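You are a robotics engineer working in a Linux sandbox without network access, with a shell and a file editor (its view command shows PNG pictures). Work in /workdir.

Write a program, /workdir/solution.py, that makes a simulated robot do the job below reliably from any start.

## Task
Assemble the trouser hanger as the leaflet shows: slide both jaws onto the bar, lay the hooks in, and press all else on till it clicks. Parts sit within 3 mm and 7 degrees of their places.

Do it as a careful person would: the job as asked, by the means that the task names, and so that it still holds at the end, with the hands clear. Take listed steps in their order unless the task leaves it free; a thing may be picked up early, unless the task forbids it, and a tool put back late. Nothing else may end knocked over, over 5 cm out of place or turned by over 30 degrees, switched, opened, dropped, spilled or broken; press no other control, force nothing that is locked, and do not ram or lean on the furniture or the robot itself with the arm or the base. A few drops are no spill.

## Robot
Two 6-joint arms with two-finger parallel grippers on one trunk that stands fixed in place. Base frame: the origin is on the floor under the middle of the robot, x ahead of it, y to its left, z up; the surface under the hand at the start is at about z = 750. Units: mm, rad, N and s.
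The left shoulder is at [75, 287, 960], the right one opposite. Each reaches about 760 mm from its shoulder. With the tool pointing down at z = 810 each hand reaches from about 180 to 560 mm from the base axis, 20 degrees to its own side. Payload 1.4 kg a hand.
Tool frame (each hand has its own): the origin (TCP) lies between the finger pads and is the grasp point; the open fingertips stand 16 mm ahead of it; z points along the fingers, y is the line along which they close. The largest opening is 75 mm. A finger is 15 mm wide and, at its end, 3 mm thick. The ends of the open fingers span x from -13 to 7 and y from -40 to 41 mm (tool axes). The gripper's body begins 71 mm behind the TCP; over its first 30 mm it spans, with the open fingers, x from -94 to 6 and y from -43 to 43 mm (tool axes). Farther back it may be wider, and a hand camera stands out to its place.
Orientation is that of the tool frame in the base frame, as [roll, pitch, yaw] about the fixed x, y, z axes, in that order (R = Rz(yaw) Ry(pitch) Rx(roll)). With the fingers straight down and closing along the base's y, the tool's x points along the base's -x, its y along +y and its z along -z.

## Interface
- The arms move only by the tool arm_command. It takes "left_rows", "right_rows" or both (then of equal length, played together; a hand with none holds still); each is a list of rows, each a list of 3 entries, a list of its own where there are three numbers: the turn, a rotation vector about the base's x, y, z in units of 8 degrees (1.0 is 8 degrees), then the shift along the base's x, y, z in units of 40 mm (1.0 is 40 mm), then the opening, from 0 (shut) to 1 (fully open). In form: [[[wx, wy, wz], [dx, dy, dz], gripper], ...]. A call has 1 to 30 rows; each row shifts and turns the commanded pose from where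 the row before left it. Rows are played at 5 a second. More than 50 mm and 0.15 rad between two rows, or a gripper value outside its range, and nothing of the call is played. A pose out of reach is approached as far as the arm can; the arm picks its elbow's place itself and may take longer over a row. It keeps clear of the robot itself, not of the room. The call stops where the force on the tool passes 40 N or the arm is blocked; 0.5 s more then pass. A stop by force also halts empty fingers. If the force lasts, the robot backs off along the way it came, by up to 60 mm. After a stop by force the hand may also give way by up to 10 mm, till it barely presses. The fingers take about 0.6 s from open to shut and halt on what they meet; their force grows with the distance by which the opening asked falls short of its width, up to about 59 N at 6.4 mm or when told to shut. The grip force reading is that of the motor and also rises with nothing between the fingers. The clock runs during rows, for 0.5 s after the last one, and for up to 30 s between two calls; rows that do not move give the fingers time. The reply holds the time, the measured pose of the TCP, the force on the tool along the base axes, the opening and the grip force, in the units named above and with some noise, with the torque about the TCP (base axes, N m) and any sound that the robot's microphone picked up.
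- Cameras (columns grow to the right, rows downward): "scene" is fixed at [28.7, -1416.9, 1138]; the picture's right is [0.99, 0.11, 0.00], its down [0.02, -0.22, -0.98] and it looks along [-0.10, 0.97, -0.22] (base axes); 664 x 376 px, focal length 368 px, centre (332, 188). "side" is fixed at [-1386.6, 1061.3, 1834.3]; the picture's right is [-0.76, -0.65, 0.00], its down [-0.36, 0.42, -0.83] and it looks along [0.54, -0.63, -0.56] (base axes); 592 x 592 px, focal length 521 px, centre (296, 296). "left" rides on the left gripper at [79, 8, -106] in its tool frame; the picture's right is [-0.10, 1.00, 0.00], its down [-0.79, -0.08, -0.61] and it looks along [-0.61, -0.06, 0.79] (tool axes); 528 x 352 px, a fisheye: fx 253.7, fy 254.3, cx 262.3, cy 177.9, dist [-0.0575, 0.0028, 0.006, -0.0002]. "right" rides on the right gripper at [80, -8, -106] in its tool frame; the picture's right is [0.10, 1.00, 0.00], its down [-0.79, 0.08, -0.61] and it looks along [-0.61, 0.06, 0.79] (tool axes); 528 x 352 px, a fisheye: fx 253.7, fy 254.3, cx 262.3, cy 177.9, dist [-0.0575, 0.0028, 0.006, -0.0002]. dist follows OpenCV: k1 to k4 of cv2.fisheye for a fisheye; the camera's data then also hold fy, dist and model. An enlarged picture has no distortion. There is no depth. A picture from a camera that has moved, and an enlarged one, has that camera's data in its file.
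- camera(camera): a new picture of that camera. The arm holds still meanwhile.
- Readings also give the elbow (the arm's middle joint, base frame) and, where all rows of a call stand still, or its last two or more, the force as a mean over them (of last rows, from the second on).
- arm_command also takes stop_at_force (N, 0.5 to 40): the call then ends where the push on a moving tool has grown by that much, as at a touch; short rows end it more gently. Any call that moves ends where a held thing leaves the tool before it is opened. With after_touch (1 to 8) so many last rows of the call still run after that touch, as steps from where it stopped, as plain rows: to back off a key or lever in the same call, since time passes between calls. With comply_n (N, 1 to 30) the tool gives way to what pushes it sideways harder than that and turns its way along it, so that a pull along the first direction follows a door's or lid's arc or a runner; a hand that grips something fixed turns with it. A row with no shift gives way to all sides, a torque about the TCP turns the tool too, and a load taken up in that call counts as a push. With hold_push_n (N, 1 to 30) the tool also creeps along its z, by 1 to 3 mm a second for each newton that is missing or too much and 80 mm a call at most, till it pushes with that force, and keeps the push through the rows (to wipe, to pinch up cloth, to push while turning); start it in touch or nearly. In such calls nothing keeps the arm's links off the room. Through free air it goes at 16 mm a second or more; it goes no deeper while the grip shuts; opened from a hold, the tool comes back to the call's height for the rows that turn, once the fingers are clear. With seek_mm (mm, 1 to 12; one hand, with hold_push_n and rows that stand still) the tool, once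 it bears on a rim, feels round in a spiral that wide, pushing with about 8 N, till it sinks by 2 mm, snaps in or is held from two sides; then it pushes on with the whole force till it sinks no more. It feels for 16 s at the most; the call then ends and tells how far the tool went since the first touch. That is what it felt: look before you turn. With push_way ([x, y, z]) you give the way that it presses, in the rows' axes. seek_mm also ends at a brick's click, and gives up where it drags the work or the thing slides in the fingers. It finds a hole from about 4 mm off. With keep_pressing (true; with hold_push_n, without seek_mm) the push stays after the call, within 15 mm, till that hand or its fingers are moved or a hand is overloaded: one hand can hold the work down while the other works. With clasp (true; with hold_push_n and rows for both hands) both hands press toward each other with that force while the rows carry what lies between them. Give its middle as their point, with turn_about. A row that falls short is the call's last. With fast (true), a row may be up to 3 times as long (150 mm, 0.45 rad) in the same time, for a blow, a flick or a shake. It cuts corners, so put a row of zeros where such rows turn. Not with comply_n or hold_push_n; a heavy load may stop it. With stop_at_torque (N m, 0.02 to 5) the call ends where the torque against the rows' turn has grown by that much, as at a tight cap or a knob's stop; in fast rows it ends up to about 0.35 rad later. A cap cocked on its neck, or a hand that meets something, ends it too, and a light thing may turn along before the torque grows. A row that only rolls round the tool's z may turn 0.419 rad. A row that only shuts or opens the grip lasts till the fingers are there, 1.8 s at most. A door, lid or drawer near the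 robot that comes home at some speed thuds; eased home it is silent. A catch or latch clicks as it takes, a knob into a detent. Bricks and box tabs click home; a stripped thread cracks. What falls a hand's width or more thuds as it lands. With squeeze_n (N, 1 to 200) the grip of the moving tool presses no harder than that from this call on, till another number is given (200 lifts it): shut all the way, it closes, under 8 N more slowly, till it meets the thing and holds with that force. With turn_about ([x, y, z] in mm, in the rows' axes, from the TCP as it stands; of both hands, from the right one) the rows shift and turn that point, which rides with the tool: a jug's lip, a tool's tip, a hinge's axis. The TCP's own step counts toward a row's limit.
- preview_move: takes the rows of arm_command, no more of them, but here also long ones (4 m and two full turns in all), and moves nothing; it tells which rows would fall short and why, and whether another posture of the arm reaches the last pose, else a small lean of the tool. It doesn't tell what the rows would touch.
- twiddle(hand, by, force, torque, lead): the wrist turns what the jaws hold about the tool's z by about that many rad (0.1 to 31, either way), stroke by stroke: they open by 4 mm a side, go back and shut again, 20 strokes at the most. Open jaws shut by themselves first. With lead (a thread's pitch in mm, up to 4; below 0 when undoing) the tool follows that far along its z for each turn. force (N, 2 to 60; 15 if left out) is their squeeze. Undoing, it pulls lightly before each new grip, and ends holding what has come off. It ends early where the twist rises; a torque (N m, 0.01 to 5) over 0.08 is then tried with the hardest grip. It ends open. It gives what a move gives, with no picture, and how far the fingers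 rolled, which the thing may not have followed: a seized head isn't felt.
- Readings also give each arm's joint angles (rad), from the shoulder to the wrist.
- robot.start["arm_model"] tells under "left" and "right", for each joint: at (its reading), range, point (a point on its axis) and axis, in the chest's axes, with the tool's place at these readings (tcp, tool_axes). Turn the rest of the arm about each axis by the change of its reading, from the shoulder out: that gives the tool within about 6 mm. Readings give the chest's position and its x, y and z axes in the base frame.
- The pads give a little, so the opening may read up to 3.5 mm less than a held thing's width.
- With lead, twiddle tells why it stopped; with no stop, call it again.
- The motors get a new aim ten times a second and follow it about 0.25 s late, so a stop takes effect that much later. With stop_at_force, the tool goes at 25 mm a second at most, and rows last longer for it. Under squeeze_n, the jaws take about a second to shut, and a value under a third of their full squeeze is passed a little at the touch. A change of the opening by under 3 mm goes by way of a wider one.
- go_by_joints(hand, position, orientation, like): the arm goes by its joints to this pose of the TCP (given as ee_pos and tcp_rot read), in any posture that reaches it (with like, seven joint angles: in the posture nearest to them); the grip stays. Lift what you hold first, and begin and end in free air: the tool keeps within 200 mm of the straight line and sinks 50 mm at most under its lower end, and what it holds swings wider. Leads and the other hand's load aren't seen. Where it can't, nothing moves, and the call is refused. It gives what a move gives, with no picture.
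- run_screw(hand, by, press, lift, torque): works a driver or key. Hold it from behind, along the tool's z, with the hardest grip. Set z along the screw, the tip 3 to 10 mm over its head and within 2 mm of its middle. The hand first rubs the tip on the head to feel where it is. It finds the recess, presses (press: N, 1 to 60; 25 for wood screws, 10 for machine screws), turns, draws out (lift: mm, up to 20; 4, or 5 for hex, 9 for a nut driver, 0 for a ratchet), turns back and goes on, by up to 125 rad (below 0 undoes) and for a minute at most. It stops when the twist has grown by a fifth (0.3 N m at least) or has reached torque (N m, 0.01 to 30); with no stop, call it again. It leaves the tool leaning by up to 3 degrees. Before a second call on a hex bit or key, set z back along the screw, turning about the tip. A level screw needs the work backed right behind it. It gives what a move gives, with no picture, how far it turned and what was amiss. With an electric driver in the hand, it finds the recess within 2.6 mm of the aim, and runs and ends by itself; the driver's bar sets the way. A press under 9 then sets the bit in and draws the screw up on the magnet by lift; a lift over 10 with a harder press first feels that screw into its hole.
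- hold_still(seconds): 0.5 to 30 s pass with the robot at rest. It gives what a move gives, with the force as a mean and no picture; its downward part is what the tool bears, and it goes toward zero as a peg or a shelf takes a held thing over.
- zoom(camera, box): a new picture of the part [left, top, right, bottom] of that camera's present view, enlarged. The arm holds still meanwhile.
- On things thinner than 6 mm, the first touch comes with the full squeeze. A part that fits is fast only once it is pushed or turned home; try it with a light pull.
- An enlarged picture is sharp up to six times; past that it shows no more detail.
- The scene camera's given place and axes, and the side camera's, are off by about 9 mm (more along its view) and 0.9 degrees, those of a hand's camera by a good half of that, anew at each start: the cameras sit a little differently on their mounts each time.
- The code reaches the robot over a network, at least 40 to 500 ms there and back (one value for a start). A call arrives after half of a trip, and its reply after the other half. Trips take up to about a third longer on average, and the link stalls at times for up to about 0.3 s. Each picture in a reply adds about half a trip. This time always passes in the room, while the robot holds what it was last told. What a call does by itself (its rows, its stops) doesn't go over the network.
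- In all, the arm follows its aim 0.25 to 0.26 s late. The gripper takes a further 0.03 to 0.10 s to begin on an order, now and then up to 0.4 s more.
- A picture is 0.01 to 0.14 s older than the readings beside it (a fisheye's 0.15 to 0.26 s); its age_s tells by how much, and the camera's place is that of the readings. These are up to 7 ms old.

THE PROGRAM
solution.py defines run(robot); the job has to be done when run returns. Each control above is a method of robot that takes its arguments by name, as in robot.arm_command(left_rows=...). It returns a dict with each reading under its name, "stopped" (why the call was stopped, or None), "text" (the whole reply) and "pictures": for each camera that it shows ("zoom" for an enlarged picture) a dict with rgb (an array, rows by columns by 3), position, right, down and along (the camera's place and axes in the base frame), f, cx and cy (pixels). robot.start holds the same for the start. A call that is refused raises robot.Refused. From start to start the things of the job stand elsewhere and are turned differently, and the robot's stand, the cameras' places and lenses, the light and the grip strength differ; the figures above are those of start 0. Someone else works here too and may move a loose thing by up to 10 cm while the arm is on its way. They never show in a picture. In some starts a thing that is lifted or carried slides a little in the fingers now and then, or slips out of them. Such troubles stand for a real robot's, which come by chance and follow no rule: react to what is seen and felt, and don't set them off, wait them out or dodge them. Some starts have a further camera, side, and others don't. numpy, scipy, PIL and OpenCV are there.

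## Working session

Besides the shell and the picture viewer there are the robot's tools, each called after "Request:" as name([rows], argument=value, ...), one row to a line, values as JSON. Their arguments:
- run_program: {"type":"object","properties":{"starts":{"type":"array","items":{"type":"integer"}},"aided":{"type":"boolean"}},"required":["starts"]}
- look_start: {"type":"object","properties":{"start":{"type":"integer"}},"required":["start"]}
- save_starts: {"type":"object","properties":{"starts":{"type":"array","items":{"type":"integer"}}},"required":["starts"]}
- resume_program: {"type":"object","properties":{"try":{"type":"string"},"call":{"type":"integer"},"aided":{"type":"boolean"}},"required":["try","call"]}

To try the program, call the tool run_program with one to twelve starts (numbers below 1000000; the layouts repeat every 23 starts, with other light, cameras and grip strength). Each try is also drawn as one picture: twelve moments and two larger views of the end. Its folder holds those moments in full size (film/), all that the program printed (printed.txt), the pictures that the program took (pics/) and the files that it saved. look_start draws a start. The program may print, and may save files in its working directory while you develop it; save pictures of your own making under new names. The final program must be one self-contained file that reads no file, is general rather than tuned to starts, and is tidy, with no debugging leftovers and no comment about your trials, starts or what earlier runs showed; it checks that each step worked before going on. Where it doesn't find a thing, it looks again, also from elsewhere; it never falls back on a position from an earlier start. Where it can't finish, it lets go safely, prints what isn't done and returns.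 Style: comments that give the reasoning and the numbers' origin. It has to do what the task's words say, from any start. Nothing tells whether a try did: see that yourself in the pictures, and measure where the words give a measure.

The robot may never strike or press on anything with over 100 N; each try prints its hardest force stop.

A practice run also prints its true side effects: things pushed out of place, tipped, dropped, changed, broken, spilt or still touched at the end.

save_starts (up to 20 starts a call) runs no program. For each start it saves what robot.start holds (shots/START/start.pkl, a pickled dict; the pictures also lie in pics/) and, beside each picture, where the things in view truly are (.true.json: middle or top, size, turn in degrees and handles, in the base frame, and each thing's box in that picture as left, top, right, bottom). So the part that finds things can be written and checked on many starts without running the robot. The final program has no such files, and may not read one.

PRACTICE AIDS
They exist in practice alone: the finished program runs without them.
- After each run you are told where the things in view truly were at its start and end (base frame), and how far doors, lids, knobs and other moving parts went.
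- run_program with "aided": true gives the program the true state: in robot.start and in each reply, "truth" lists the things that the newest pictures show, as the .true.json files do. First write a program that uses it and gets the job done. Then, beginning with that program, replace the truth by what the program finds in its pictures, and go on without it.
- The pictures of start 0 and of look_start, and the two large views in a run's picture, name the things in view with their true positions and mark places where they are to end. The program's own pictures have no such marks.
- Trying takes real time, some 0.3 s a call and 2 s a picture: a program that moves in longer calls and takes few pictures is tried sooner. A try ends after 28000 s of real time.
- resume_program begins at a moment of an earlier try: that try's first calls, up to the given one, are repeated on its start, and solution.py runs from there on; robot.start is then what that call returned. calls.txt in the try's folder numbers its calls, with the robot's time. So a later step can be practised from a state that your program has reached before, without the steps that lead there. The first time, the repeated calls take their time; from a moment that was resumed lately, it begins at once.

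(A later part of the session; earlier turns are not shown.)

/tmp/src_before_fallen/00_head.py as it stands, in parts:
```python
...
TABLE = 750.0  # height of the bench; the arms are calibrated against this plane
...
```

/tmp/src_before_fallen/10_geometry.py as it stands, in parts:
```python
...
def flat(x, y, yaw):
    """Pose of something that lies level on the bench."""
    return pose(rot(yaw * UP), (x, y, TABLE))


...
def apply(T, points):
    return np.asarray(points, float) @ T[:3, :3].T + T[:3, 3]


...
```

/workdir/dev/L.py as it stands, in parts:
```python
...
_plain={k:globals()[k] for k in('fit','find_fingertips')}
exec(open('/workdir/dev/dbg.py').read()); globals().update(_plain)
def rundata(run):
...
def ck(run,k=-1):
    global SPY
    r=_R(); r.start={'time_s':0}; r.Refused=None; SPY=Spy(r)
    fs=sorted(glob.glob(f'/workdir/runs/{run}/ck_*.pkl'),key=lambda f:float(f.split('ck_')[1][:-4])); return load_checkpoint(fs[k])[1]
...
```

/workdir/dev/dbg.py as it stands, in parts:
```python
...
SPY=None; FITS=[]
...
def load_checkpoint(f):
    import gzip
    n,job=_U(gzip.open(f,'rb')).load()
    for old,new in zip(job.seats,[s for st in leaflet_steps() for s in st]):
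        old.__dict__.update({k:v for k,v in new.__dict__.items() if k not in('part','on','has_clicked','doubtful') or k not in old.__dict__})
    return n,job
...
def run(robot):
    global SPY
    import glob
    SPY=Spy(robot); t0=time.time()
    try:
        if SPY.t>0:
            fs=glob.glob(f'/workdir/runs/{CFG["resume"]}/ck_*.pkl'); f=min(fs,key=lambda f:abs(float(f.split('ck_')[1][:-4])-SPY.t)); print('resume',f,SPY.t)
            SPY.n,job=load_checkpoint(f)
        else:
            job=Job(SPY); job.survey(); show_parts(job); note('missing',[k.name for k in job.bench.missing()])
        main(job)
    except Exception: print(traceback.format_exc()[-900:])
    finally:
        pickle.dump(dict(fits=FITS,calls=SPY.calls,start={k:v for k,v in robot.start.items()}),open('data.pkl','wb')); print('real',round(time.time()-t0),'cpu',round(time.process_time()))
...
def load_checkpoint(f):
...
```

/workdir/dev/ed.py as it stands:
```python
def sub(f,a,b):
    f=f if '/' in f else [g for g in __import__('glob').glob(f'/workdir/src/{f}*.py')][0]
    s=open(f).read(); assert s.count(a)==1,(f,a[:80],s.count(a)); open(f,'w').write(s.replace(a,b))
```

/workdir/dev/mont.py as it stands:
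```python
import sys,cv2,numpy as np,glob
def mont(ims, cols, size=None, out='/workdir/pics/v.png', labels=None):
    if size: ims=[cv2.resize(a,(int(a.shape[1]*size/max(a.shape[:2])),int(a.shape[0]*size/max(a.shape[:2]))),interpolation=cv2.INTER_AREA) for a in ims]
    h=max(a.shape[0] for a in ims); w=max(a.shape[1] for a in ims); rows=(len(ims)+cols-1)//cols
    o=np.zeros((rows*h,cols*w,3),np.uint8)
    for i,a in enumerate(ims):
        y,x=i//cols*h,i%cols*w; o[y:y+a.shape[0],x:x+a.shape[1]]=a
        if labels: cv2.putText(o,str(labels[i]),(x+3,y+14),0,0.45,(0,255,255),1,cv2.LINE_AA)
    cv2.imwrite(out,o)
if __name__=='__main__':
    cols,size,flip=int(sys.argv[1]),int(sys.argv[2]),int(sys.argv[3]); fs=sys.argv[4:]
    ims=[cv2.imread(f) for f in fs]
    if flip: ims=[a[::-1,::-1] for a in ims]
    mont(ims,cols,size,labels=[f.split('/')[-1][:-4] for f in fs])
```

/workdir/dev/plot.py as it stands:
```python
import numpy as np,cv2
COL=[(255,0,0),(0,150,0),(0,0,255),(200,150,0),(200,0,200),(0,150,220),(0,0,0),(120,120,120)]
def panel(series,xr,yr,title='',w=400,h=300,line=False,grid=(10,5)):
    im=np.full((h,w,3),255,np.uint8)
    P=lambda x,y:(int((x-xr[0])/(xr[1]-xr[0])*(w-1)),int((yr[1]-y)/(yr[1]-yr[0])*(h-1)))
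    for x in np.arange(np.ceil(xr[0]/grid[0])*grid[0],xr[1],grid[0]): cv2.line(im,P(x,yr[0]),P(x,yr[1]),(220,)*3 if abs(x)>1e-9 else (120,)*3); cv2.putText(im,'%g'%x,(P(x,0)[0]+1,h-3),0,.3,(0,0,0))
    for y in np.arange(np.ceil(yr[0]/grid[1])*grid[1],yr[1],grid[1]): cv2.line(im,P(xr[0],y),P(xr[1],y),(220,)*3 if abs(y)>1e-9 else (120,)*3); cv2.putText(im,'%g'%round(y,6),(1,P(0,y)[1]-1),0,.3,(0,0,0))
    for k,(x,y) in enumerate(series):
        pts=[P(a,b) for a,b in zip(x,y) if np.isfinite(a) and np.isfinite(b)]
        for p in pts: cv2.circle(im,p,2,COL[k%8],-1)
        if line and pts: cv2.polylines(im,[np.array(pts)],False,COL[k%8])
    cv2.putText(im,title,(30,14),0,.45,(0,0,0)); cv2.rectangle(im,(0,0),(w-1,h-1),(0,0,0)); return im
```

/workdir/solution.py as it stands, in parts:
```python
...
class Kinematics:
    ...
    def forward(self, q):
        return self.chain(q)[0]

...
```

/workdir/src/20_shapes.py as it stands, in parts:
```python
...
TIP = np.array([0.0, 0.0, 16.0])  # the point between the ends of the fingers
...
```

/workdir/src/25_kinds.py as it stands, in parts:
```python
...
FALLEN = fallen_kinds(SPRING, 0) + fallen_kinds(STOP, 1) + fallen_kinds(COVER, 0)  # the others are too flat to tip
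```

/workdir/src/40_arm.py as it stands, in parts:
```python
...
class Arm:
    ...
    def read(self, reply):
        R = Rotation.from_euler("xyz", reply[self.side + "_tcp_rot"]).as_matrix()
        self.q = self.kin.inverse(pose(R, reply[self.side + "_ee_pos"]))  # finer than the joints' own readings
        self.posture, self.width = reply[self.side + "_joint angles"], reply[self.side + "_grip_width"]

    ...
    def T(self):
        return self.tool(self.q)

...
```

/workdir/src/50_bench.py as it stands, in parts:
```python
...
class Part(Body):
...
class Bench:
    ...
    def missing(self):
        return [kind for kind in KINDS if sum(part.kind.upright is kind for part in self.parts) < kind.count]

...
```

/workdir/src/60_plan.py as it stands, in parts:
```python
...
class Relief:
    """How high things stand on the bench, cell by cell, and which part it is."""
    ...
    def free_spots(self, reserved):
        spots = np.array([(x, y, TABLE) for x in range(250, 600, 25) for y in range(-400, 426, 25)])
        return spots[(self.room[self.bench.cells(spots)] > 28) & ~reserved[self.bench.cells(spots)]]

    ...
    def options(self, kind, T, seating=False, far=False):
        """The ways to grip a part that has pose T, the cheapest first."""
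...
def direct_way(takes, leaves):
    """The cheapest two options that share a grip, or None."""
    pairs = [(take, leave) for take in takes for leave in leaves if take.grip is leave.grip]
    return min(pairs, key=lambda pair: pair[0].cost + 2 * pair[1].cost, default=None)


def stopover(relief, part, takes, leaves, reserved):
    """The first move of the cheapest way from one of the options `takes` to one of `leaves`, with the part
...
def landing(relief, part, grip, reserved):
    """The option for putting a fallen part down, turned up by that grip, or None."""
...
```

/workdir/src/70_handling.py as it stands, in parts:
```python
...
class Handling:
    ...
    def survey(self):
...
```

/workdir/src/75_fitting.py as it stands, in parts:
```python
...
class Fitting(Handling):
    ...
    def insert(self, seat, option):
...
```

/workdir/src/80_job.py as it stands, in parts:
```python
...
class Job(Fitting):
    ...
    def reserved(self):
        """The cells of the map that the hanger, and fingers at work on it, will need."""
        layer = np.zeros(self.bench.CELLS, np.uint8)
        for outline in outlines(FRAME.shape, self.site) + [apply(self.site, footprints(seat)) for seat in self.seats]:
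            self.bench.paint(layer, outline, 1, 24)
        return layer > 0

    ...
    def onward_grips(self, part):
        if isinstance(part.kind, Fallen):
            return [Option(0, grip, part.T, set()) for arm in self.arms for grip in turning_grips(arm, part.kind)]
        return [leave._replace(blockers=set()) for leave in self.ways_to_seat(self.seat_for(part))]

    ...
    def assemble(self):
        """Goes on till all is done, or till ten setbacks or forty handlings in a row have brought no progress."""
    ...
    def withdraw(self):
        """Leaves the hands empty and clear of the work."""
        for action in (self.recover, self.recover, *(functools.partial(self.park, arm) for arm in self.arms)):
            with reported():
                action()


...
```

```bash
cd /workdir && cat > dev/t_fallen.py <<'E'
exec(open('/workdir/dev/L.py').read())
job=ck('025_start50',-1)
rng=np.random.default_rng(0)
for kind in FALLEN:
    res=collections.Counter(); t=time.time()
    for k in range(6):
        rel=Relief(job.bench)
        sp=rel.free_spots(np.zeros(job.bench.CELLS,bool)); s=sp[rng.integers(len(sp))]
        part=Part(kind,flat(*s[:2],rng.uniform(-3,3))); job.bench.parts.append(part)
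        relief=Relief(job.bench,[part])
        way=direct_way(relief.options(kind,part.T),job.onward_grips(part))
        leave=way and not way[0].blockers and landing(relief,part,way[0].grip,job.reserved())
        if leave: res['direct']+=1; ex=(way[0].grip.lean, np.degrees(np.arccos(-(leave.T@leave.grip.tool)[2,2])).round(), (apply(leave.T@leave.grip.tool,TIP)[2]-TABLE).round(1))
        else:
            takes=relief.options(kind,part.T)
            l=stopover(relief,part,takes,job.onward_grips(part),job.reserved())
            if l:
                part.T=l[1].T; relief=Relief(job.bench,[part])
                way=direct_way(relief.options(kind,part.T),job.onward_grips(part))
                leave=way and not way[0].blockers and landing(relief,part,way[0].grip,job.reserved())
                res['stopover ok' if leave else 'stopover then none']+=1
            else: res['none']+=1
        job.bench.parts.remove(part)
    print(kind,kind.holds,(kind.shape.high-kind.shape.low).round(),dict(res),ex,round(time.time()-t))
E
OMP_NUM_THREADS=1 python3 dev/t_fallen.py
```

```text
spring on end [Hold(x=0, y=0, z=3, closing=0, width=29, seats=False, askew=0)] [29. 21. 12.] {'direct': 2, 'stopover ok': 4} (-38, np.float64(45.0), np.float64(5.2)) 1
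spring on its back [Hold(x=0, y=0, z=np.float64(6.425000000000001), closing=0, width=29, seats=False, askew=0)] [29. 12. 21.] {'direct': 5, 'none': 1} (-38, np.float64(45.0), np.float64(4.5)) 0
spring on its side [Hold(x=0, y=0, z=np.float64(10.3), closing=90, width=12, seats=False, askew=0)] [21. 12. 29.] {'stopover ok': 2, 'direct': 4} (45, np.float64(38.0), np.float64(7.4)) 0
end stop on end [Hold(x=0, y=0, z=np.float64(4.0), closing=90, width=20, seats=False, askew=0)] [14. 20. 16.] {'stopover ok': 5, 'direct': 1} (45, np.float64(38.0), np.float64(4.5)) 1
end stop on its back [Hold(x=0, y=0, z=np.float64(3.1499999999999995), closing=90, width=20, seats=False, askew=0)] [16. 20. 14.] {'direct': 6} (45, np.float64(38.0), np.float64(4.5)) 0
end stop on its side [Hold(x=0, y=0, z=np.float64(5.800000000000001), closing=0, width=16, seats=False, askew=0)] [16. 14. 20.] {'direct': 3, 'stopover ok': 3} (45, np.float64(38.0), np.float64(4.5)) 1
neck cover on end [Hold(x=0, y=0, z=np.float64(9.47), closing=0, width=35, seats=False, askew=0)] [35. 13. 27.] {'direct': 6} (45, np.float64(38.0), np.float64(4.5)) 0
neck cover on its back [Hold(x=0, y=0, z=3, closing=0, width=35, seats=False, askew=0)] [35. 27. 13.] {'direct': 6} (-38, np.float64(45.0), np.float64(8.2)) 0
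neck cover on its side [Hold(x=0, y=0, z=np.float64(13.5), closing=90, width=27, seats=False, askew=0)] [13. 27. 35.] {'direct': 3, 'stopover ok': 2, 'none': 1} (45, np.float64(38.0), np.float64(4.5)) 1
```

```bash
cd /workdir && cat src/40_arm.py
```

```text
# --------------------------------------------------------------------------------------
# The arms
# --------------------------------------------------------------------------------------

CARRY = 36.0  # parts are carried so low, 12 mm over the tallest, that one that slips has no far way to fall


class Setback(Exception):
    """A step did not work; it may be tried again after a fresh look."""


@contextlib.contextmanager
def reported():
    try:
        yield
    except Setback as setback:
        print(setback)


class Kinematics:
    """One arm as its readings describe it.  The third of its seven readings belongs to no joint."""

    JOINTS = [0, 1, 3, 4, 5, 6]

    def __init__(self, model, chest):
        self.q0 = np.array(model["at"])[self.JOINTS]
        self.low, self.high = np.array(model["range"])[self.JOINTS].T
        self.points = np.array(model["point"])[self.JOINTS] + chest
        self.axes = unit(np.array(model["axis"])[self.JOINTS])
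        self.tool0 = pose(Rotation.from_matrix(np.array(model["tool_axes"]).T).as_matrix(), model["tcp"] + chest)
        P, A = self.points, self.axes
        wrist = P[5] + A[5] * ((P[4] - P[5]) @ A[5])
        self.wrist = apply(inv(self.tool0), wrist)
        self.shoulder = np.array([*P[0, :2], P[1, 2]])
        self.out, self.upper, self.fore, self.drop = (
            np.linalg.norm(a - b) for a, b in ((P[1], self.shoulder), (P[2], P[1]), (P[3], P[2]), (wrist, P[3])))
        # `inverse` reckons with angles of its own; this ties their zeros and senses to the readings.
        self.sense, self.zero = np.ones(6), np.zeros(6)
        here = self.inverse(self.tool0)
        self.sense = np.sign([(self.inverse(self.forward(self.q0 + 0.01 * e)) - here) @ e for e in np.eye(6)])
        self.zero = self.q0 - self.sense * here

    def chain(self, q):
        """The tool's pose, and a point and the direction of each joint's axis."""
        T, points, axes = np.eye(4), [], []
        for point, axis, angle in zip(self.points, self.axes, q - self.q0):
            points.append(T[:3, :3] @ point + T[:3, 3])
            axes.append(T[:3, :3] @ axis)
            R = rot(axis * angle)
            T = T @ pose(R, point - R @ point)
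        return T @ self.tool0, np.array(points), np.array(axes)

    def forward(self, q):
        return self.chain(q)[0]

    def jacobian(self, q, point):
        """Shift and turn, for each joint, of a point that is given in the tool's axes."""
        T, points, axes = self.chain(q)
        return np.vstack([np.cross(axes, apply(T, point) - points).T, axes.T])

    def inverse(self, T):
        """Swing, shoulder, elbow, and the wrist's pitch, side bend and roll, for one pose or an array of them.
        For a pose out of reach the elbow comes out straight."""
        x, y, z = (np.moveaxis(T[..., :3, k], -1, 0) for k in range(3))
        wrist = np.moveaxis(T[..., :3, :3] @ self.wrist + T[..., :3, 3] - self.shoulder, -1, 0)
        swing = np.arctan2(wrist[1], wrist[0])
        c, s = np.cos(swing), np.sin(swing)
        pitch = np.arctan2(z[0] * c + z[1] * s, -z[2])
        side = np.arcsin(np.clip(z[1] * c - z[0] * s, -1, 1))
        ahead = np.array([c * np.cos(pitch), s * np.cos(pitch), np.sin(pitch)])
        out = np.hypot(wrist[0], wrist[1]) - self.out - self.drop * np.sin(pitch)
        up = wrist[2] + self.drop * np.cos(pitch)
        cosine = np.clip((out ** 2 + up ** 2 - self.upper ** 2 - self.fore ** 2) / (2 * self.upper * self.fore), -1, 1)
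        bend = np.arccos(cosine)
        lift = np.arctan2(up, out) + np.arctan2(self.fore * np.sin(bend), self.upper + self.fore * cosine)
        roll = np.arctan2(np.sum(y * ahead, axis=0), -np.sum(x * ahead, axis=0))
        return wrap(self.zero + self.sense * np.stack([swing, lift, bend, pitch - lift + bend, side, roll], axis=-1))

    def room(self, q):
        """How far the joints are from their limits."""
        return np.minimum(q - self.low, self.high - q).min(axis=-1)

    def bend(self, q):
        """How far the elbow is from straight."""
        return q[..., 2] - self.zero[2]

    def clearance(self, T):
        """The gap between the hand and the robot's own crossbeam, whose upper front edge runs at x = 143,
        z = 843, or the arm's foot.  These sizes fit the poses that `preview_move` turns down to about 10 mm."""
        balls = np.array([(79, 0, -117), (0, 45, 16), (0, -45, 16), (-85, 48, -45), (-85, -48, -45)])
        x, y, z = np.moveaxis(T[..., :3, :3] @ balls.T + T[..., :3, 3:], -2, 0)
        beam = np.hypot(np.maximum(x - 143, 0), np.maximum(z - 843, 0)) - [43, 20, 20, 20, 20]
        foot = np.hypot(x[..., 0] - self.shoulder[0], y[..., 0] - self.shoulder[1]) - 85
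        return np.minimum(beam.min(axis=-1), foot)


def camera_pose(picture):
    axes = np.array([picture["right"], picture["down"], picture["along"]]).T
    return pose(Rotation.from_matrix(axes).as_matrix(), picture["position"])


def hand_pose(tip, heading, lean=0.0):
    """The tool with its fingertips at `tip`, facing away from its camera along `heading`, and leaning so
    that the tips are ahead of the wrist."""
    R = rot(heading * UP) @ rot([0, -lean, 0]) @ np.diag([-1.0, 1.0, -1.0])
    return pose(R, tip - R @ TIP)


class Arm:
    """One arm.  Poses are true ones: the readings, corrected by the calibration in `errors`."""

    # How far a joint's aim has to lead it before it turns, forwards and backwards: its friction, measured
    # as the lag in slow moves.  At the fingertips that is 2 mm (wrist) to 12 mm (shoulder).
    FRICTION = np.array([[9, 19, 13, 13, 13, 16], [9, 25, 20, 14, 13, 16]]) / 1000
    # Measured likewise: the lead that one short pulse needs, and the share of any excess by which the joint turns.
    BREAKAWAY = np.array([13, 29, 22, 16, 20, 20]) / 1000
    YIELD = np.array([0.41, 0.41, 0.41, 0.33, 0.33, 0.36])
    # Swing and elbow are never pulsed; if they creep, their aims are held back by this share of it.
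    HOLD_BACK = np.array([0.6, 0, 0.6, 0, 0, 0])
    MOST_BIAS = np.array([8, 11, 25, 11, 11, 11]) / 1000
    STIFFNESS = np.array([80, 80, 80, 10, 10, 10]) * 1000.0  # N mm for each rad that the aim leads
    # What the calibration finds, and how large each error is expected to be.
    OFFSETS, SAG, STAND, MOUNT = slice(0, 6), slice(6, 12), slice(12, 18), slice(18, 24)
    SPREAD = np.array([0.04] * 6 + [0.03] * 6 + [6, 6, 4, 0.012, 0.012, 0.012] + [0.5] * 3 + [0.01] * 3)
    HAND_MASS_AT = (-30, 0, -100)
    RAISE = np.array([0, -1, 0, 1, 0, 0])  # the shoulder lifts, and the wrist keeps the hand's pitch

    def __init__(self, robot, side):
        self.robot, self.side = robot, side
        self.sign = 1 if side == "left" else -1
        self.kin = Kinematics(robot.start["arm_model"][side], np.round(robot.start["chest position"]))
        self.aim = self.kin.tool0.copy()  # the commanded pose, from which the next row goes on
        self.errors = np.zeros(len(self.SPREAD))
        self.aim_is_sure = True
        self.breakaway = self.BREAKAWAY
        self.bias = np.zeros(6)  # the lead that makes up for weight which the motors do not allow for
        self.clicks = self.pops = 0  # how often a part was heard to click home, and to come out again
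        self.load = None
        self.read(robot.start)
        self.opening = 75.0
        self.lens = robot.start["pictures"][side]
        self.stated_mount = inv(self.kin.forward(self.q)) @ camera_pose(self.lens)
        self.set_mount(self.stated_mount)

    # ---- where the hand is

    def read(self, reply):
        R = Rotation.from_euler("xyz", reply[self.side + "_tcp_rot"]).as_matrix()
        self.q = self.kin.inverse(pose(R, reply[self.side + "_ee_pos"]))  # finer than the joints' own readings
        self.posture, self.width = reply[self.side + "_joint angles"], reply[self.side + "_grip_width"]

    def listen(self, reply):
        heard = reply.get("heard") or ""
        self.clicks += heard.count("snap")
        self.pops += heard.count("pop")
        return reply

    def leverage(self, q):
        """The lever of the hand's weight on each joint, in units of 400 mm; the joints sag by it."""
        return -self.kin.jacobian(q, self.HAND_MASS_AT)[2] / 400

    def true_joints(self, q):
        return q + self.errors[self.OFFSETS] + self.errors[self.SAG] * self.leverage(q)

    @property
    def stand(self):
        return motion(self.kin.shoulder, self.errors[self.STAND])

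    def tool(self, q):
        return self.stand @ self.kin.forward(self.true_joints(q))

    @property
    def T(self):
        return self.tool(self.q)

    @property
    def tip(self):
        return apply(self.T, TIP)

    def camera(self, q):
        return self.tool(q) @ motion(TIP, self.errors[self.MOUNT]) @ self.mount

    def body(self):
        return Body(hand_shape(round(self.width)), self.T)

    def set_mount(self, T):
        self.mount = T
        self.camera_box = Shape("black", [apply(T, box(-16, 16, -16, 16, -28, 2))], spacing=6)

    def strain(self, T, least_bend=0.58):
        """A quick measure of how near the arm's limits the poses T are; infinite if too near for corrections.
        A nearly straight elbow turns the jitter of the aims into jerks, so that counts as a limit too."""
        true = self.kin.inverse(inv(self.stand) @ T)
        read = true - self.errors[self.OFFSETS]
        room = np.minimum(self.kin.room(true), self.kin.room(read))
        bend = np.minimum(self.kin.bend(true), self.kin.bend(read))
        gap = self.kin.clearance(T)
        strain = (0.2 / np.maximum(room, 0.1) + (np.maximum(1.05 - bend, 0) / 0.3) ** 2
                  + (np.maximum(50 - gap, 0) / 20) ** 2)
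        return np.where((room > 0.12) & (bend > least_bend) & (gap > 18), strain, np.inf)

    def solve(self, T):
        """The readings at which the tool truly has pose T, or None."""
        true = self.kin.inverse(inv(self.stand) @ T)
        q = true - self.errors[self.OFFSETS]
        q = q - self.errors[self.SAG] * self.leverage(q)
        return q if min(self.kin.room(q), self.kin.bend(q) - 0.2, self.kin.bend(true) - 0.1) > 0 else None

    # ---- pictures

    def picture(self):
        return View(self.listen(self.robot.camera(camera=self.side))["pictures"][self.side], self.camera(self.q))

    def zoom(self, centre, radius):
        """An enlarged picture of a ball.  A box of 88 px is the sixfold enlargement that is still sharp."""
        wide = View(self.lens, self.camera(self.q))
        half = np.clip(1.1 * radius / np.linalg.norm(centre - wide.eye) * wide.focal[0], 44, wide.size.min() / 2)
        middle = np.clip(wide.project(centre), half, wide.size - half)
        corners = [int(round(c)) for c in (*(middle - half), *(middle + half))]
        picture = self.listen(self.robot.zoom(camera=self.side, box=corners))["pictures"]["zoom"]
        return View(picture, wide.T)

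    # ---- moves

    def play(self, aims, opening=None, **options):
        """Sends one row for each set of joint angles, or more where a row would be too long."""
        self.opening = self.opening if opening is None else float(np.clip(opening, 0, 75))
        rows = []
        for T in (self.kin.forward(q + self.bias) for q in aims):
            turn, step = rotvec(T[:3, :3] @ self.aim[:3, :3].T), T[:3, 3] - self.aim[:3, 3]
            count = int(max(np.linalg.norm(turn) / 0.149, np.linalg.norm(step) / 49.5)) + 1
            rows += [[(np.degrees(turn) / 8 / count).tolist(), (step / 40 / count).tolist(), self.opening / 75]] * count
            self.aim = T
        for first in range(0, len(rows), 30):
            reply = self.robot.arm_command(**{self.side + "_rows": rows[first:first + 30]}, **options)
            self.read(self.listen(reply))
            if reply["stopped"] or "out of reach" in reply["text"]:
                self.aim_is_sure = False
            if reply["stopped"]:
                self.aim = self.kin.forward(self.q)
                raise Setback(f"the {self.side} arm was stopped: {reply['stopped']}")

    def renew_aim(self):
        """Sets the commanded pose outright.  Rows only add to it, so it drifts from what is reckoned here."""
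        T = self.kin.forward(self.q)
        try:
            reply = self.robot.go_by_joints(hand=self.side, position=T[:3, 3].tolist(), like=list(self.posture),
                                            orientation=Rotation.from_matrix(T[:3, :3]).as_euler("xyz").tolist())
        except self.robot.Refused:
            return
        self.read(self.listen(reply))
        self.aim, self.aim_is_sure = T, not reply["stopped"]

    def lead(self, q, direction):
        friction = np.where(direction > 0, *self.FRICTION)
        friction[1] += 0.026 * (self.leverage(q)[1] - 0.75)  # the shoulder's grows with its load
        return friction * direction

    def follow(self, path, opening=None):
        """Runs the joints along a path, each aim leading by the joint's friction, and ends without lead,
        because only an unstrained arm truly is where its readings put it."""
        aims, direction, last = [], np.zeros(6), self.q
        for q in path:
            direction = np.clip(direction + (q - last) / 0.004, -1, 1)
            aims.append(q + self.lead(q, direction))
            last = q
        self.play(aims + [aims[-1]] * 2 + [last], opening)

    def joints_for(self, T):
        q = self.solve(T)
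        if q is None:
            raise Setback(f"a place is out of the {self.side} arm's reach")
        return q

    def above(self, T, height):
        """Pose T raised, and drawn in a little if the arm is at full stretch."""
        inward = unit((self.kin.shoulder - T[:3, 3])[:2])
        poses = [shift(*inward * back, height) @ T for back in (0, 5, 10, 20, 40)]
        return next((T for T in poses if self.strain(T, 0.5) < np.inf), poses[0])

    def glide(self, T, opening=None, step=9.0):
        """A short, nearly straight move.  It ends some 2 mm off, since friction varies."""
        q = self.joints_for(T)
        count = int(max(np.linalg.norm(apply(T, TIP) - self.tip) / step, np.abs(q - self.q).max() / 0.07)) + 1
        self.follow([self.q + (q - self.q) * math.sin(s * np.pi / 2) for s in np.arange(1, count + 1) / count], opening)

    def lowest(self, T):
        """The height above the bench of the lowest point of hand and load, with the tool at pose T."""
        load = [apply(self.load.local, self.load.shape.corners)] if self.load else []
        return apply(T, np.vstack([TIP, PALM, self.camera_box.corners, *load]))[:, 2].min() - TABLE

    def rise(self, height=CARRY):
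        if self.lowest(self.T) < height - 4:
            self.glide(self.above(self.T, height - self.lowest(self.T)))
        if not self.aim_is_sure:
            self.renew_aim()

    def travel(self, T, opening=None):
        """Goes by the joints to pose T or, if that is low, to carrying height above it."""
        self.rise()
        self.bias = 0.6 * self.bias  # it belongs partly to the posture
        T = self.above(T, max(0, CARRY - self.lowest(T)))
        start, end = self.q, self.joints_for(T)
        heights = self.lowest(self.T), self.lowest(T)
        count = int(max(np.abs(end - start) / [0.07, 0.07, 0.11, 0.1, 0.1, 0.1])) + 2
        path = []
        for k in range(1, count):
            s = k / count - 0.4 * math.sin(2 * np.pi * k / count) / (2 * np.pi)
            q = start + (end - start) * s
            for _ in range(2):
                rate = self.kin.jacobian(q, TIP)[2] @ self.RAISE
                q = q + (np.interp(s, (0, 1), heights) - self.lowest(self.tool(q))) / rate * self.RAISE
            path.append(np.clip(q, self.kin.low + 0.03, self.kin.high - 0.03))
        self.follow(path + [end], opening)
        self.renew_aim()

    def pulse(self, step, extra=0.0):
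        """Turns some joints by a few mrad with a short pulse past their friction, while all others stick."""
        before = self.q
        size = self.breakaway + extra + np.abs(step) / self.YIELD
        size[1] += (0.029 if step[1] > 0 else 0.069) * (self.leverage(before)[1] - 0.75)  # lowering, lifting
        self.play([before + size * np.sign(step), before])
        self.add_bias(-self.HOLD_BACK * (self.q - before))
        return self.q - before

    def add_bias(self, change):
        self.bias = np.clip(self.bias + change, -self.MOST_BIAS, self.MOST_BIAS)

    def trim(self, goal, point, level, height, degrees, pulses=14):
        """Brings a point of the tool to where it is in the pose `goal`, within the three tolerances.
        The wrist's joints have the finest steps, so they do all but the height, which the shoulder does."""
        clicks = self.clicks
        for left in range(pulses, -1, -1):
            T = self.T
            miss = np.r_[apply(goal, point) - apply(T, point), rotvec(goal[:3, :3] @ T[:3, :3].T)[2]]
            aside = np.linalg.norm(miss[:2])
            lift = miss[2] > height or (miss[2] < -height and aside < level + 2)  # only down when over the spot
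            roll = abs(miss[3]) > np.radians(degrees)
            if aside < level and not lift and not roll:
                return True
            if not left or self.clicks != clicks:
                break
            rows, joints = [0, 1] + [2] * int(lift) + [3] * int(roll), [3, 4] + [1] * int(lift) + [5] * int(roll)
            J = self.kin.jacobian(self.q, point)[[0, 1, 2, 5]]
            step = np.zeros(6)
            miss = np.clip(miss, [-5, -5, -4, -0.05], [5, 5, 4, 0.05])
            step[joints] = np.clip(np.linalg.lstsq(J[np.ix_(rows, joints)], miss[rows], rcond=None)[0], -0.04, 0.04)
            step[3:5] *= np.linalg.norm(J[:2, 3:5], axis=0) * np.abs(step[3:5]) > 0.5 * level
            done = self.pulse(step) * np.sign(step)
            # Friction and weight change from place to place, so each pulse corrects their estimates.
            short = (np.abs(step) - done + np.where(done < 0.0008, 0.0015, 0)) / self.YIELD * (step != 0)
            self.add_bias(0.25 * short * np.sign(step))
            self.breakaway = np.clip(self.breakaway + 0.12 * short, 0.6 * self.BREAKAWAY, 1.6 * self.BREAKAWAY)
        return False

    def descent(self, point):
        """How far out a point of the tool starts, for each mm that the shoulder alone is to lower it."""
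        rate = self.kin.jacobian(self.q, point)[:3, 1]
        return rate[:2] / rate[2]

    def tap(self, depth):
        """Lowers the hand by about `depth` with the shoulder alone.  False at a click, or if it bears on
        something, in that even a pulse worth 4 N more does not move it."""
        start, clicks = self.tip[2], self.clicks
        step = -depth / self.kin.jacobian(self.q, TIP)[2, 1] * np.eye(6)[1]
        for extra in (0, 0.007, 0.018):
            self.pulse(step, extra)
            if start - self.tip[2] > 0.45 or self.clicks > clicks:
                return self.clicks == clicks
        return False

    def push(self, force, point=TIP):
        """The leads with which the joints press down on what the hand touches, none of them giving way."""
        return -force * self.kin.jacobian(self.q, point)[2] / self.STIFFNESS + self.lead(self.q, np.eye(6)[1])

    def press(self, force, point=TIP):
        self.play([self.q + self.push(share * force, point) for share in (0.15, 0.4, 0.7, 1, 1, 1, 0.5)] + [self.q])

    def fingers(self, opening, **options):
        self.play([self.q] * 3, opening, **options)
```

```bash
cd /workdir && cat dev/ed.py && python3 - <<'E'
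import sys; sys.path.insert(0,'dev')
from ed import sub
sub('70','''                if kind not in self.bench.missing():
                    return
''','''                if kind not in self.bench.missing():
                    del self.searches[kind]
                    return
''')
sub('80','''    try:
        job.survey()
        job.assemble()
    finally:
        job.withdraw()
''','''    try:
        job.survey()
        job.assemble()
    except Exception as error:  # whatever went wrong, the hands still have to let go and get clear
        print(f"Giving up after {error!r}")
    job.withdraw()
''')
E
for r in 47 48 49 54; do echo == $r; grep -n -E "CHECKPOINT|SETBACK|====" runs/025_start$r/log.txt | awk -v r=$r '{print}' | grep -B3 -A3 SETBACK | head -24 | cut -c1-120; done
```

```text
def sub(f,a,b):
    f=f if '/' in f else [g for g in __import__('glob').glob(f'/workdir/src/{f}*.py')][0]
    s=open(f).read(); assert s.count(a)==1,(f,a[:80],s.count(a)); open(f,'w').write(s.replace(a,b))
== 47
269:[1003 p349 1074s] ==== advance spring on the left
285:[1085 p372 1152s] CHECKPOINT call 1085 cpu 64
286:[1085 p372 1152s] ==== advance spring on the right
290:[1091 p374 1163s] SETBACK the spring is no longer where it was
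291:[1091 p374 1163s] CHECKPOINT call 1091 cpu 64
292:[1091 p374 1163s] ==== advance spring on the right
294:[1166 p418 1230s] SETBACK a spring is not to be found
295:[1166 p418 1230s] CHECKPOINT call 1166 cpu 69
296:[1166 p418 1230s] ==== advance spring on the right
298:[1236 p460 1292s] SETBACK a spring is not to be found
299:[1236 p460 1292s] CHECKPOINT call 1236 cpu 74
300:[1236 p460 1292s] ==== advance spring on the right
302:[1305 p501 1352s] SETBACK a spring is not to be found
303:[1305 p501 1352s] CHECKPOINT call 1305 cpu 78
304:[1305 p501 1352s] ==== advance spring on the right
306:[1373 p541 1412s] SETBACK a spring is not to be found
307:[1373 p541 1412s] CHECKPOINT call 1373 cpu 82
308:[1373 p541 1412s] ==== advance spring on the right
310:[1440 p580 1472s] SETBACK a spring is not to be found
311:[1440 p580 1472s] CHECKPOINT call 1440 cpu 87
312:[1440 p580 1472s] ==== advance spring on the right
314:[1507 p619 1532s] SETBACK a spring is not to be found
315:[1507 p619 1532s] CHECKPOINT call 1507 cpu 91
316:[1507 p619 1532s] ==== advance spring on the right
== 48
107:[494 p217 706s] ==== advance jaw on the right
111:[519 p224 751s] CHECKPOINT call 519 cpu 48
112:[519 p224 751s] ==== advance jaw on the right
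117:[534 p228 776s] SETBACK the jaw has slipped
120:[545 p230 792s] CHECKPOINT call 545 cpu 49
121:[545 p230 792s] ==== advance jaw on the right
135:[584 p242 851s] CHECKPOINT call 584 cpu 51
--
156:[677 p270 990s] ==== advance end stop on the left
167:[718 p283 1056s] CHECKPOINT call 718 cpu 56
168:[718 p283 1056s] ==== advance end stop on the left
187:[743 p288 1094s] SETBACK the end stop on the left is not ready to be pressed
188:[743 p288 1094s] CHECKPOINT call 743 cpu 57
189:[743 p288 1094s] ==== advance end stop on the left
196:[746 p289 1100s] CHECKPOINT call 746 cpu 58
197:[746 p289 1100s] ==== advance end stop on the left
199:[807 p320 1202s] CHECKPOINT call 807 cpu 64
200:[807 p320 1202s] ==== advance end stop on the left
204:[816 p324 1224s] SETBACK the end stop is no longer where it was
205:[818 p324 1228s] CHECKPOINT call 818 cpu 65
206:[818 p324 1228s] ==== advance end stop on the left
208:[892 p360 1353s] SETBACK a end stop is not to be found
209:[892 p360 1353s] CHECKPOINT call 892 cpu 72
210:[892 p360 1353s] ==== advance end stop on the left
== 49
161:[732 p282 996s] ==== advance end stop on the left
168:[735 p283 1002s] CHECKPOINT call 735 cpu 56
169:[735 p283 1002s] ==== advance end stop on the left
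171:[803 p313 1112s] SETBACK a end stop is not to be found
172:[803 p313 1112s] CHECKPOINT call 803 cpu 62
173:[803 p313 1112s] ==== advance end stop on the left
175:[849 p331 1183s] SETBACK a end stop is not to be found
176:[849 p331 1183s] CHECKPOINT call 849 cpu 64
177:[849 p331 1183s] ==== advance end stop on the left
179:[895 p349 1254s] SETBACK a end stop is not to be found
180:[895 p349 1254s] CHECKPOINT call 895 cpu 67
181:[895 p349 1254s] ==== advance end stop on the left
183:[941 p367 1325s] SETBACK a end stop is not to be found
184:[941 p367 1325s] CHECKPOINT call 941 cpu 70
185:[941 p367 1325s] ==== advance end stop on the left
187:[987 p385 1396s] SETBACK a end stop is not to be found
188:[987 p385 1396s] CHECKPOINT call 987 cpu 72
189:[987 p385 1396s] ==== advance end stop on the left
191:[1033 p403 1467s] SETBACK a end stop is not to be found
192:[1033 p403 1467s] CHECKPOINT call 1033 cpu 75
193:[1033 p403 1467s] ==== advance end stop on the left
195:[1079 p421 1538s] SETBACK a end stop is not to be found
196:[1079 p421 1538s] CHECKPOINT call 1079 cpu 77
197:[1079 p421 1538s] ==== advance end stop on the left
== 54
114:[435 p188 558s] ==== advance jaw on the left
123:[482 p206 616s] CHECKPOINT call 482 cpu 46
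124:[482 p206 616s] ==== advance jaw on the right
126:[543 p235 703s] SETBACK a spring is not to be found
127:[543 p235 703s] CHECKPOINT call 543 cpu 51
128:[543 p235 703s] ==== advance jaw on the right
135:[566 p241 734s] CHECKPOINT call 566 cpu 52
--
280:[948 p353 1231s] ==== advance lever on the right
299:[1011 p372 1313s] CHECKPOINT call 1011 cpu 72
300:[1011 p372 1313s] ==== advance spring on the left
302:[1061 p394 1386s] SETBACK a spring is not to be found
303:[1061 p394 1386s] CHECKPOINT call 1061 cpu 77
304:[1061 p394 1386s] ==== advance spring on the left
306:[1113 p418 1457s] SETBACK a spring is not to be found
307:[1113 p418 1457s] CHECKPOINT call 1113 cpu 81
308:[1113 p418 1457s] ==== advance spring on the left
310:[1166 p443 1529s] SETBACK a spring is not to be found
311:[1166 p443 1529s] CHECKPOINT call 1166 cpu 85
312:[1166 p443 1529s] ==== advance spring on the left
314:[1218 p467 1600s] SETBACK a spring is not to be found
315:[1218 p467 1600s] CHECKPOINT call 1218 cpu 89
316:[1218 p467 1600s] ==== advance spring on the left
318:[1271 p492 1671s] SETBACK a spring is not to be found
```

```bash
cd /workdir && python3 - <<'E'
import sys; sys.path.insert(0,'dev')
from ed import sub
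sub('/workdir/dev/dbg.py','''f=min(fs,key=lambda f:abs(float(f.split('ck_')[1][:-4])-SPY.t)); print''','''fs=sorted(fs,key=lambda f:abs(float(f.split('ck_')[1][:-4])-SPY.t))[:4]
            f=min(fs,key=lambda f:sum(np.linalg.norm(a.kin.forward(a.q)[:3,3]-robot.start[a.side+'_ee_pos']) for a in load_checkpoint(f)[1].arms)+abs(float(f.split('ck_')[1][:-4])-SPY.t)); print''')
E
cat dev/build.py; python3 dev/build.py dbg max=900 'resume=025_*' && python3 -c "import ast;ast.parse(open('solution.py').read())"
```

```text
import sys,glob
src='\n\n'.join(open(f).read() for f in sorted(glob.glob('/workdir/src/*.py')))
if len(sys.argv)==1:
    import re; src=re.sub(r'\n *note\(.*','',src)
cfg=dict(a.split('=') for a in sys.argv[1:] if '=' in a)
if cfg: src+=f'\nCFG={cfg!r}\n'
for extra in [a for a in sys.argv[1:] if '=' not in a]: src+='\n\n'+open(f'/workdir/dev/{extra}.py').read()
open('/workdir/solution.py','w').write(src); compile(src,'solution.py','exec'); print(len(src.splitlines()),'lines')
2534 lines
```

Request:
resume_program(try="025_start47", call=1091, aided=true)

```text
start 47: the program ran to its end; ended at 1396 s after 189 calls; force stops 0; side effects: none; picture: runs/026_start47/film.png
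truly, at the start (base frame, mm): white hanger frame middle [507.0, -60.0, 759.0], turned -90.0 degrees; large grey hook middle [615.0, 114.0, 755.0], turned 91.0 degrees; small grey hook middle [375.0, -466.0, 756.0], turned -21.0 degrees; blue hanger jaw middle [418.0, 231.0, 761.0], turned 158.0 degrees; blue hanger jaw middle [367.0, -110.0, 761.0], turned 140.0 degrees; white neck cover middle [727.0, 243.0, 757.0], turned -141.0 degrees; red size button middle [441.0, -98.0, 755.0], turned -138.0 degrees; black grip pad middle [497.0, 283.0, 754.0], turned 135.0 degrees; white hanger lever middle [387.0, 55.0, 754.0], turned 171.0 degrees; wide steel spring middle [544.0, 214.0, 760.0], turned -141.0 degrees; grey end stop middle [393.0, -225.0, 757.0], turned -108.0 degrees; black grip pad middle [686.0, -275.0, 754.0], turned 75.0 degrees; white hanger lever middle [598.0, -414.0, 754.0], turned -157.0 degrees; wide steel spring middle [673.0, -171.0, 760.0], turned -130.0 degrees; grey end stop middle [634.0, -107.0, 757.0], turned 58.0 degrees; blue packet middle [425.0, 465.0, 758.0], turned -6.0 degrees
truly, at the end (base frame, mm): white hanger frame middle [408.0, 68.0, 759.0], turned -89.0 degrees; large grey hook middle [461.0, 69.0, 755.0], turned -89.0 degrees; small grey hook middle [368.0, 67.0, 756.0], turned -89.0 degrees; blue hanger jaw middle [379.0, 185.0, 761.0], turned -88.0 degrees; blue hanger jaw middle [381.0, -50.0, 761.0], turned -90.0 degrees; white neck cover middle [423.0, 68.0, 759.0], turned -89.0 degrees; red size button middle [396.0, 68.0, 767.0], turned -152.0 degrees; black grip pad middle [343.0, 184.0, 757.0], turned 94.0 degrees; white hanger lever middle [379.0, 186.0, 765.0], turned -88.0 degrees; wide steel spring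 middle [371.0, 185.0, 761.0], turned -88.0 degrees; grey end stop middle [397.0, -87.0, 757.0], turned -87.0 degrees; black grip pad middle [345.0, -50.0, 757.0], turned 88.0 degrees; white hanger lever middle [381.0, -50.0, 765.0], turned -91.0 degrees; wide steel spring middle [373.0, -50.0, 761.0], turned -91.0 degrees; grey end stop middle [394.0, 223.0, 757.0], turned 89.0 degrees; blue packet middle [425.0, 465.0, 758.0], turned -6.0 degrees
resume /workdir/runs/025_start47/ck_1162.6.pkl 1162.8
the fingers did not get round the spring
OPEN: []
real 432 cpu 25
```

Request:
resume_program(try="025_start48", call=743, aided=true)

```text
start 48: the program ran to its end; ended at 1806 s after 455 calls; force stops 0; side effects: none; picture: runs/027_start48/film.png
truly, at the start (base frame, mm): white hanger frame middle [407.0, -60.0, 759.0], turned -90.0 degrees; large grey hook middle [559.0, 40.0, 755.0], turned 69.0 degrees; small grey hook middle [275.0, -199.0, 756.0], turned -6.0 degrees; blue hanger jaw middle [436.0, 174.0, 761.0], turned 47.0 degrees; blue hanger jaw middle [433.0, -432.0, 761.0], turned 116.0 degrees; white neck cover middle [292.0, 101.0, 757.0], turned 62.0 degrees; red size button middle [495.0, -180.0, 755.0], turned -161.0 degrees; black grip pad middle [288.0, 251.0, 754.0], turned 130.0 degrees; white hanger lever middle [343.0, 345.0, 754.0], turned 105.0 degrees; wide steel spring middle [563.0, 205.0, 760.0], turned -123.0 degrees; grey end stop middle [342.0, -71.0, 757.0], turned -106.0 degrees; black grip pad middle [341.0, -23.0, 754.0], turned 96.0 degrees; white hanger lever middle [549.0, -89.0, 754.0], turned -178.0 degrees; wide steel spring middle [477.0, -342.0, 760.0], turned -27.0 degrees; grey end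 stop middle [233.0, 77.0, 757.0], turned 131.0 degrees
truly, at the end (base frame, mm): white hanger frame middle [406.0, -59.0, 759.0], turned -91.0 degrees; large grey hook middle [459.0, -60.0, 755.0], turned -91.0 degrees; small grey hook middle [365.0, -59.0, 756.0], turned -91.0 degrees; blue hanger jaw middle [379.0, 60.0, 761.0], turned -91.0 degrees; blue hanger jaw middle [376.0, -178.0, 761.0], turned -91.0 degrees; white neck cover middle [421.0, -59.0, 759.0], turned 89.0 degrees; red size button middle [394.0, -59.0, 767.0], turned 55.0 degrees; black grip pad middle [343.0, 61.0, 757.0], turned 89.0 degrees; white hanger lever middle [379.0, 60.0, 765.0], turned -91.0 degrees; wide steel spring middle [371.0, 61.0, 761.0], turned -91.0 degrees; grey end stop middle [392.0, -214.0, 757.0], turned -94.0 degrees; black grip pad middle [340.0, -178.0, 757.0], turned 90.0 degrees; white hanger lever middle [376.0, -178.0, 765.0], turned -90.0 degrees; wide steel spring middle [368.0, -178.0, 761.0], turned -90.0 degrees; grey end stop middle [395.0, 96.0, 757.0], turned -91.0 degrees; teal dryer arm middle [325.0, -559.0, 758.0], turned 2.0 degrees
truly, parts that move: brown mailer right back ear turns from 90 (shut) to 0 (open) degrees: 0 at the start, 0 to 0 on the way, 0 at the end
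resume /workdir/runs/025_start48/ck_1094.2.pkl 1095.5
the spring has been moved
OPEN: []
real 1158 cpu 23
```

Request:
resume_program(try="025_start49", call=732, aided=true)

```text
start 49: the program ran to its end; ended at 2093 s after 778 calls; force stops 0; side effects: none; picture: runs/028_start49/film.png
truly, at the start (base frame, mm): white hanger frame middle [461.0, -73.0, 759.0], turned -96.0 degrees; large grey hook middle [597.0, -232.0, 755.0], turned -175.0 degrees; small grey hook middle [331.0, -376.0, 756.0], turned -161.0 degrees; blue hanger jaw middle [313.0, 29.0, 761.0], turned -45.0 degrees; blue hanger jaw middle [515.0, -482.0, 761.0], turned 82.0 degrees; white neck cover middle [510.0, 192.0, 757.0], turned 130.0 degrees; red size button middle [576.0, -357.0, 755.0], turned 93.0 degrees; black grip pad middle [343.0, 197.0, 754.0], turned 79.0 degrees; white hanger lever middle [337.0, 352.0, 754.0], turned -48.0 degrees; wide steel spring middle [623.0, 17.0, 760.0], turned -178.0 degrees; grey end stop middle [630.0, 239.0, 757.0], turned 7.0 degrees; black grip pad middle [573.0, 21.0, 754.0], turned -10.0 degrees; white hanger lever middle [343.0, -155.0, 754.0], turned 104.0 degrees; wide steel spring middle [560.0, -45.0, 760.0], turned 8.0 degrees; grey end stop middle [595.0, -122.0, 757.0], turned -127.0 degrees; teal dryer arm middle [375.0, -559.0, 758.0], turned 2.0 degrees
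truly, at the end (base frame, mm): white hanger frame middle [362.0, 1.0, 759.0], turned -80.0 degrees; large grey hook middle [414.0, 10.0, 755.0], turned -80.0 degrees; small grey hook middle [322.0, -6.0, 756.0], turned -80.0 degrees; blue hanger jaw middle [314.0, 111.0, 761.0], turned -81.0 degrees; blue hanger jaw middle [355.0, -119.0, 761.0], turned -80.0 degrees; white neck cover middle [377.0, 4.0, 759.0], turned 100.0 degrees; red size button middle [350.0, -1.0, 767.0], turned 10.0 degrees; white hanger lever middle [314.0, 111.0, 765.0], turned -81.0 degrees; wide steel spring middle [306.0, 110.0, 761.0], turned -79.0 degrees; grey end stop middle [378.0, -154.0, 757.0], turned 100.0 degrees; black grip pad middle [319.0, -125.0, 757.0], turned -80.0 degrees; white hanger lever middle [355.0, -119.0, 765.0], turned -80.0 degrees; wide steel spring middle [347.0, -120.0, 761.0], turned 100.0 degrees; grey end stop middle [323.0, 152.0, 757.0], turned 99.0 degrees; blue packet middle [375.0, 465.0, 758.0], turned -6.0 degrees; teal dryer arm middle [375.0, -559.0, 758.0], turned 2.0 degrees
truly, parts that move: brown mailer right inner wall turns from 90 (shut) to 0 (open) degrees: 0 at the start, 0 to 0 on the way, 0 at the end; brown mailer right wall top turns from 90 (shut) to 0 (open) degrees: 0 at the start, 0 to 0 on the way, 0 at the end; brown mailer right outer wall turns from 90 (shut) to 0 (open) degrees: 0 at the start, 0 to 0 on the way, 0 at the end; brown mailer right back ear turns from 90 (shut) to 0 (open) degrees: 0 at the start, 0 to 0 on the way, 0 at the end; brown mailer right front ear turns from 90 (shut) to 0 (open) degrees: -0 at the start, -0 to -0 on the way, -0 at the end
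resume /workdir/runs/025_start49/ck_995.8.pkl 996.1
no way to move the end stop
the end stop on end is no longer where it was
the end stop has slipped
the end stop on the left does not go in
the end stop is no longer where it was
OPEN: []
real 1791 cpu 97
```

Request:
resume_program(try="025_start54", call=482, aided=true)

```text
start 54: the program ran to its end; ended at 1949 s after 901 calls; force stops 0; side effects: hanger stop1 is still touched; picture: runs/029_start54/film.png
truly, at the start (base frame, mm): white hanger frame middle [457.0, -60.0, 759.0], turned -90.0 degrees; large grey hook middle [612.0, 39.0, 755.0], turned 87.0 degrees; small grey hook middle [629.0, -69.0, 756.0], turned 90.0 degrees; blue hanger jaw middle [484.0, 223.0, 761.0], turned -158.0 degrees; blue hanger jaw middle [340.0, -277.0, 761.0], turned 148.0 degrees; white neck cover middle [376.0, 293.0, 757.0], turned 35.0 degrees; red size button middle [536.0, -96.0, 755.0], turned -100.0 degrees; black grip pad middle [312.0, -59.0, 754.0], turned 136.0 degrees; white hanger lever middle [363.0, 53.0, 754.0], turned -161.0 degrees; wide steel spring middle [594.0, 186.0, 760.0], turned 80.0 degrees; grey end stop middle [496.0, 138.0, 757.0], turned 164.0 degrees; black grip pad middle [563.0, -56.0, 754.0], turned 164.0 degrees; white hanger lever middle [551.0, -245.0, 754.0], turned 3.0 degrees; wide steel spring middle [633.0, -266.0, 760.0], turned 159.0 degrees; grey end stop middle [547.0, -150.0, 757.0], turned 69.0 degrees; teal dryer arm middle [375.0, -559.0, 758.0], turned 2.0 degrees
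truly, at the end (base frame, mm): white hanger frame middle [388.0, 72.0, 759.0], turned -90.0 degrees; large grey hook middle [441.0, 72.0, 755.0], turned -90.0 degrees; small grey hook middle [348.0, 72.0, 756.0], turned -89.0 degrees; blue hanger jaw middle [360.0, 187.0, 761.0], turned -89.0 degrees; blue hanger jaw middle [361.0, -46.0, 761.0], turned -90.0 degrees; white neck cover middle [404.0, 72.0, 759.0], turned 90.0 degrees; red size button middle [376.0, 72.0, 767.0], turned 138.0 degrees; black grip pad middle [324.0, 187.0, 757.0], turned -88.0 degrees; white hanger lever middle [342.0, 359.0, 754.0], turned -59.0 degrees; wide steel spring middle [677.0, 150.0, 756.0], turned 83.0 degrees; grey end stop middle [375.0, 227.0, 757.0], turned 91.0 degrees; black grip pad middle [325.0, -46.0, 757.0], turned 90.0 degrees; white hanger lever middle [551.0, -245.0, 754.0], turned 3.0 degrees; wide steel spring middle [633.0, -266.0, 760.0], turned 159.0 degrees; grey end stop middle [378.0, -79.0, 764.0], turned 92.0 degrees; blue packet middle [375.0, 465.0, 758.0], turned -6.0 degrees
truly, parts that move: brown mailer right inner wall turns from 90 (shut) to 0 (open) degrees: 0 at the start, 0 to 0 on the way, 0 at the end; brown mailer right front ear turns from 90 (shut) to 0 (open) degrees: -0 at the start, -0 to -0 on the way, -0 at the end; brown mailer right wall top turns from 90 (shut) to 0 (open) degrees: 0 at the start, 0 to 0 on the way, 0 at the end
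resume /workdir/runs/025_start54/ck_616.0.pkl 616.2
the spring is not to be found
the spring is not to be found
the spring is not to be found
the spring is not to be found
the spring is not to be found
the spring is not to be found
f not any(self.lower_into(arm, seat, trial) for trial in TRIALS):
               ~~~~~~~~~~~~~~~^^^^^^^^^^^^^^^^^^
  File "solution.py", line 2014, in lower_into
    self.line_up(arm, seat, entry, trial)
    ~~~~~~~~~~~~^^^^^^^^^^^^^^^^^^^^^^^^^
  File "solution.py", line 2046, in line_up
    self.look_at(arm, seat)
    ~~~~~~~~~~~~^^^^^^^^^^^
  File "solution.py", line 1930, in look_at
    view = arm.zoom(apply(self.frame.T, point) + 10 * UP, 42 if seat.on is None and not reach else 60)
  File "solution.py", line 890, in zoom
    picture = self.listen(self.robot.zoom(camera=self.side, box=corners))["pictures"]["zoom"]
                          ~~~~~~~~~~~~~~~^^^^^^^^^^^^^^^^^^^^^^^^^^^^^^^
  File "solution.py", line 2427, in f
    if len(s.calls)>int(CFG.get('max',1700)): raise RuntimeError('cap')
                                              ^^^^^^^^^^^^^^^^^^^^^^^^^
RuntimeError: cap

real 1825 cpu 278
```

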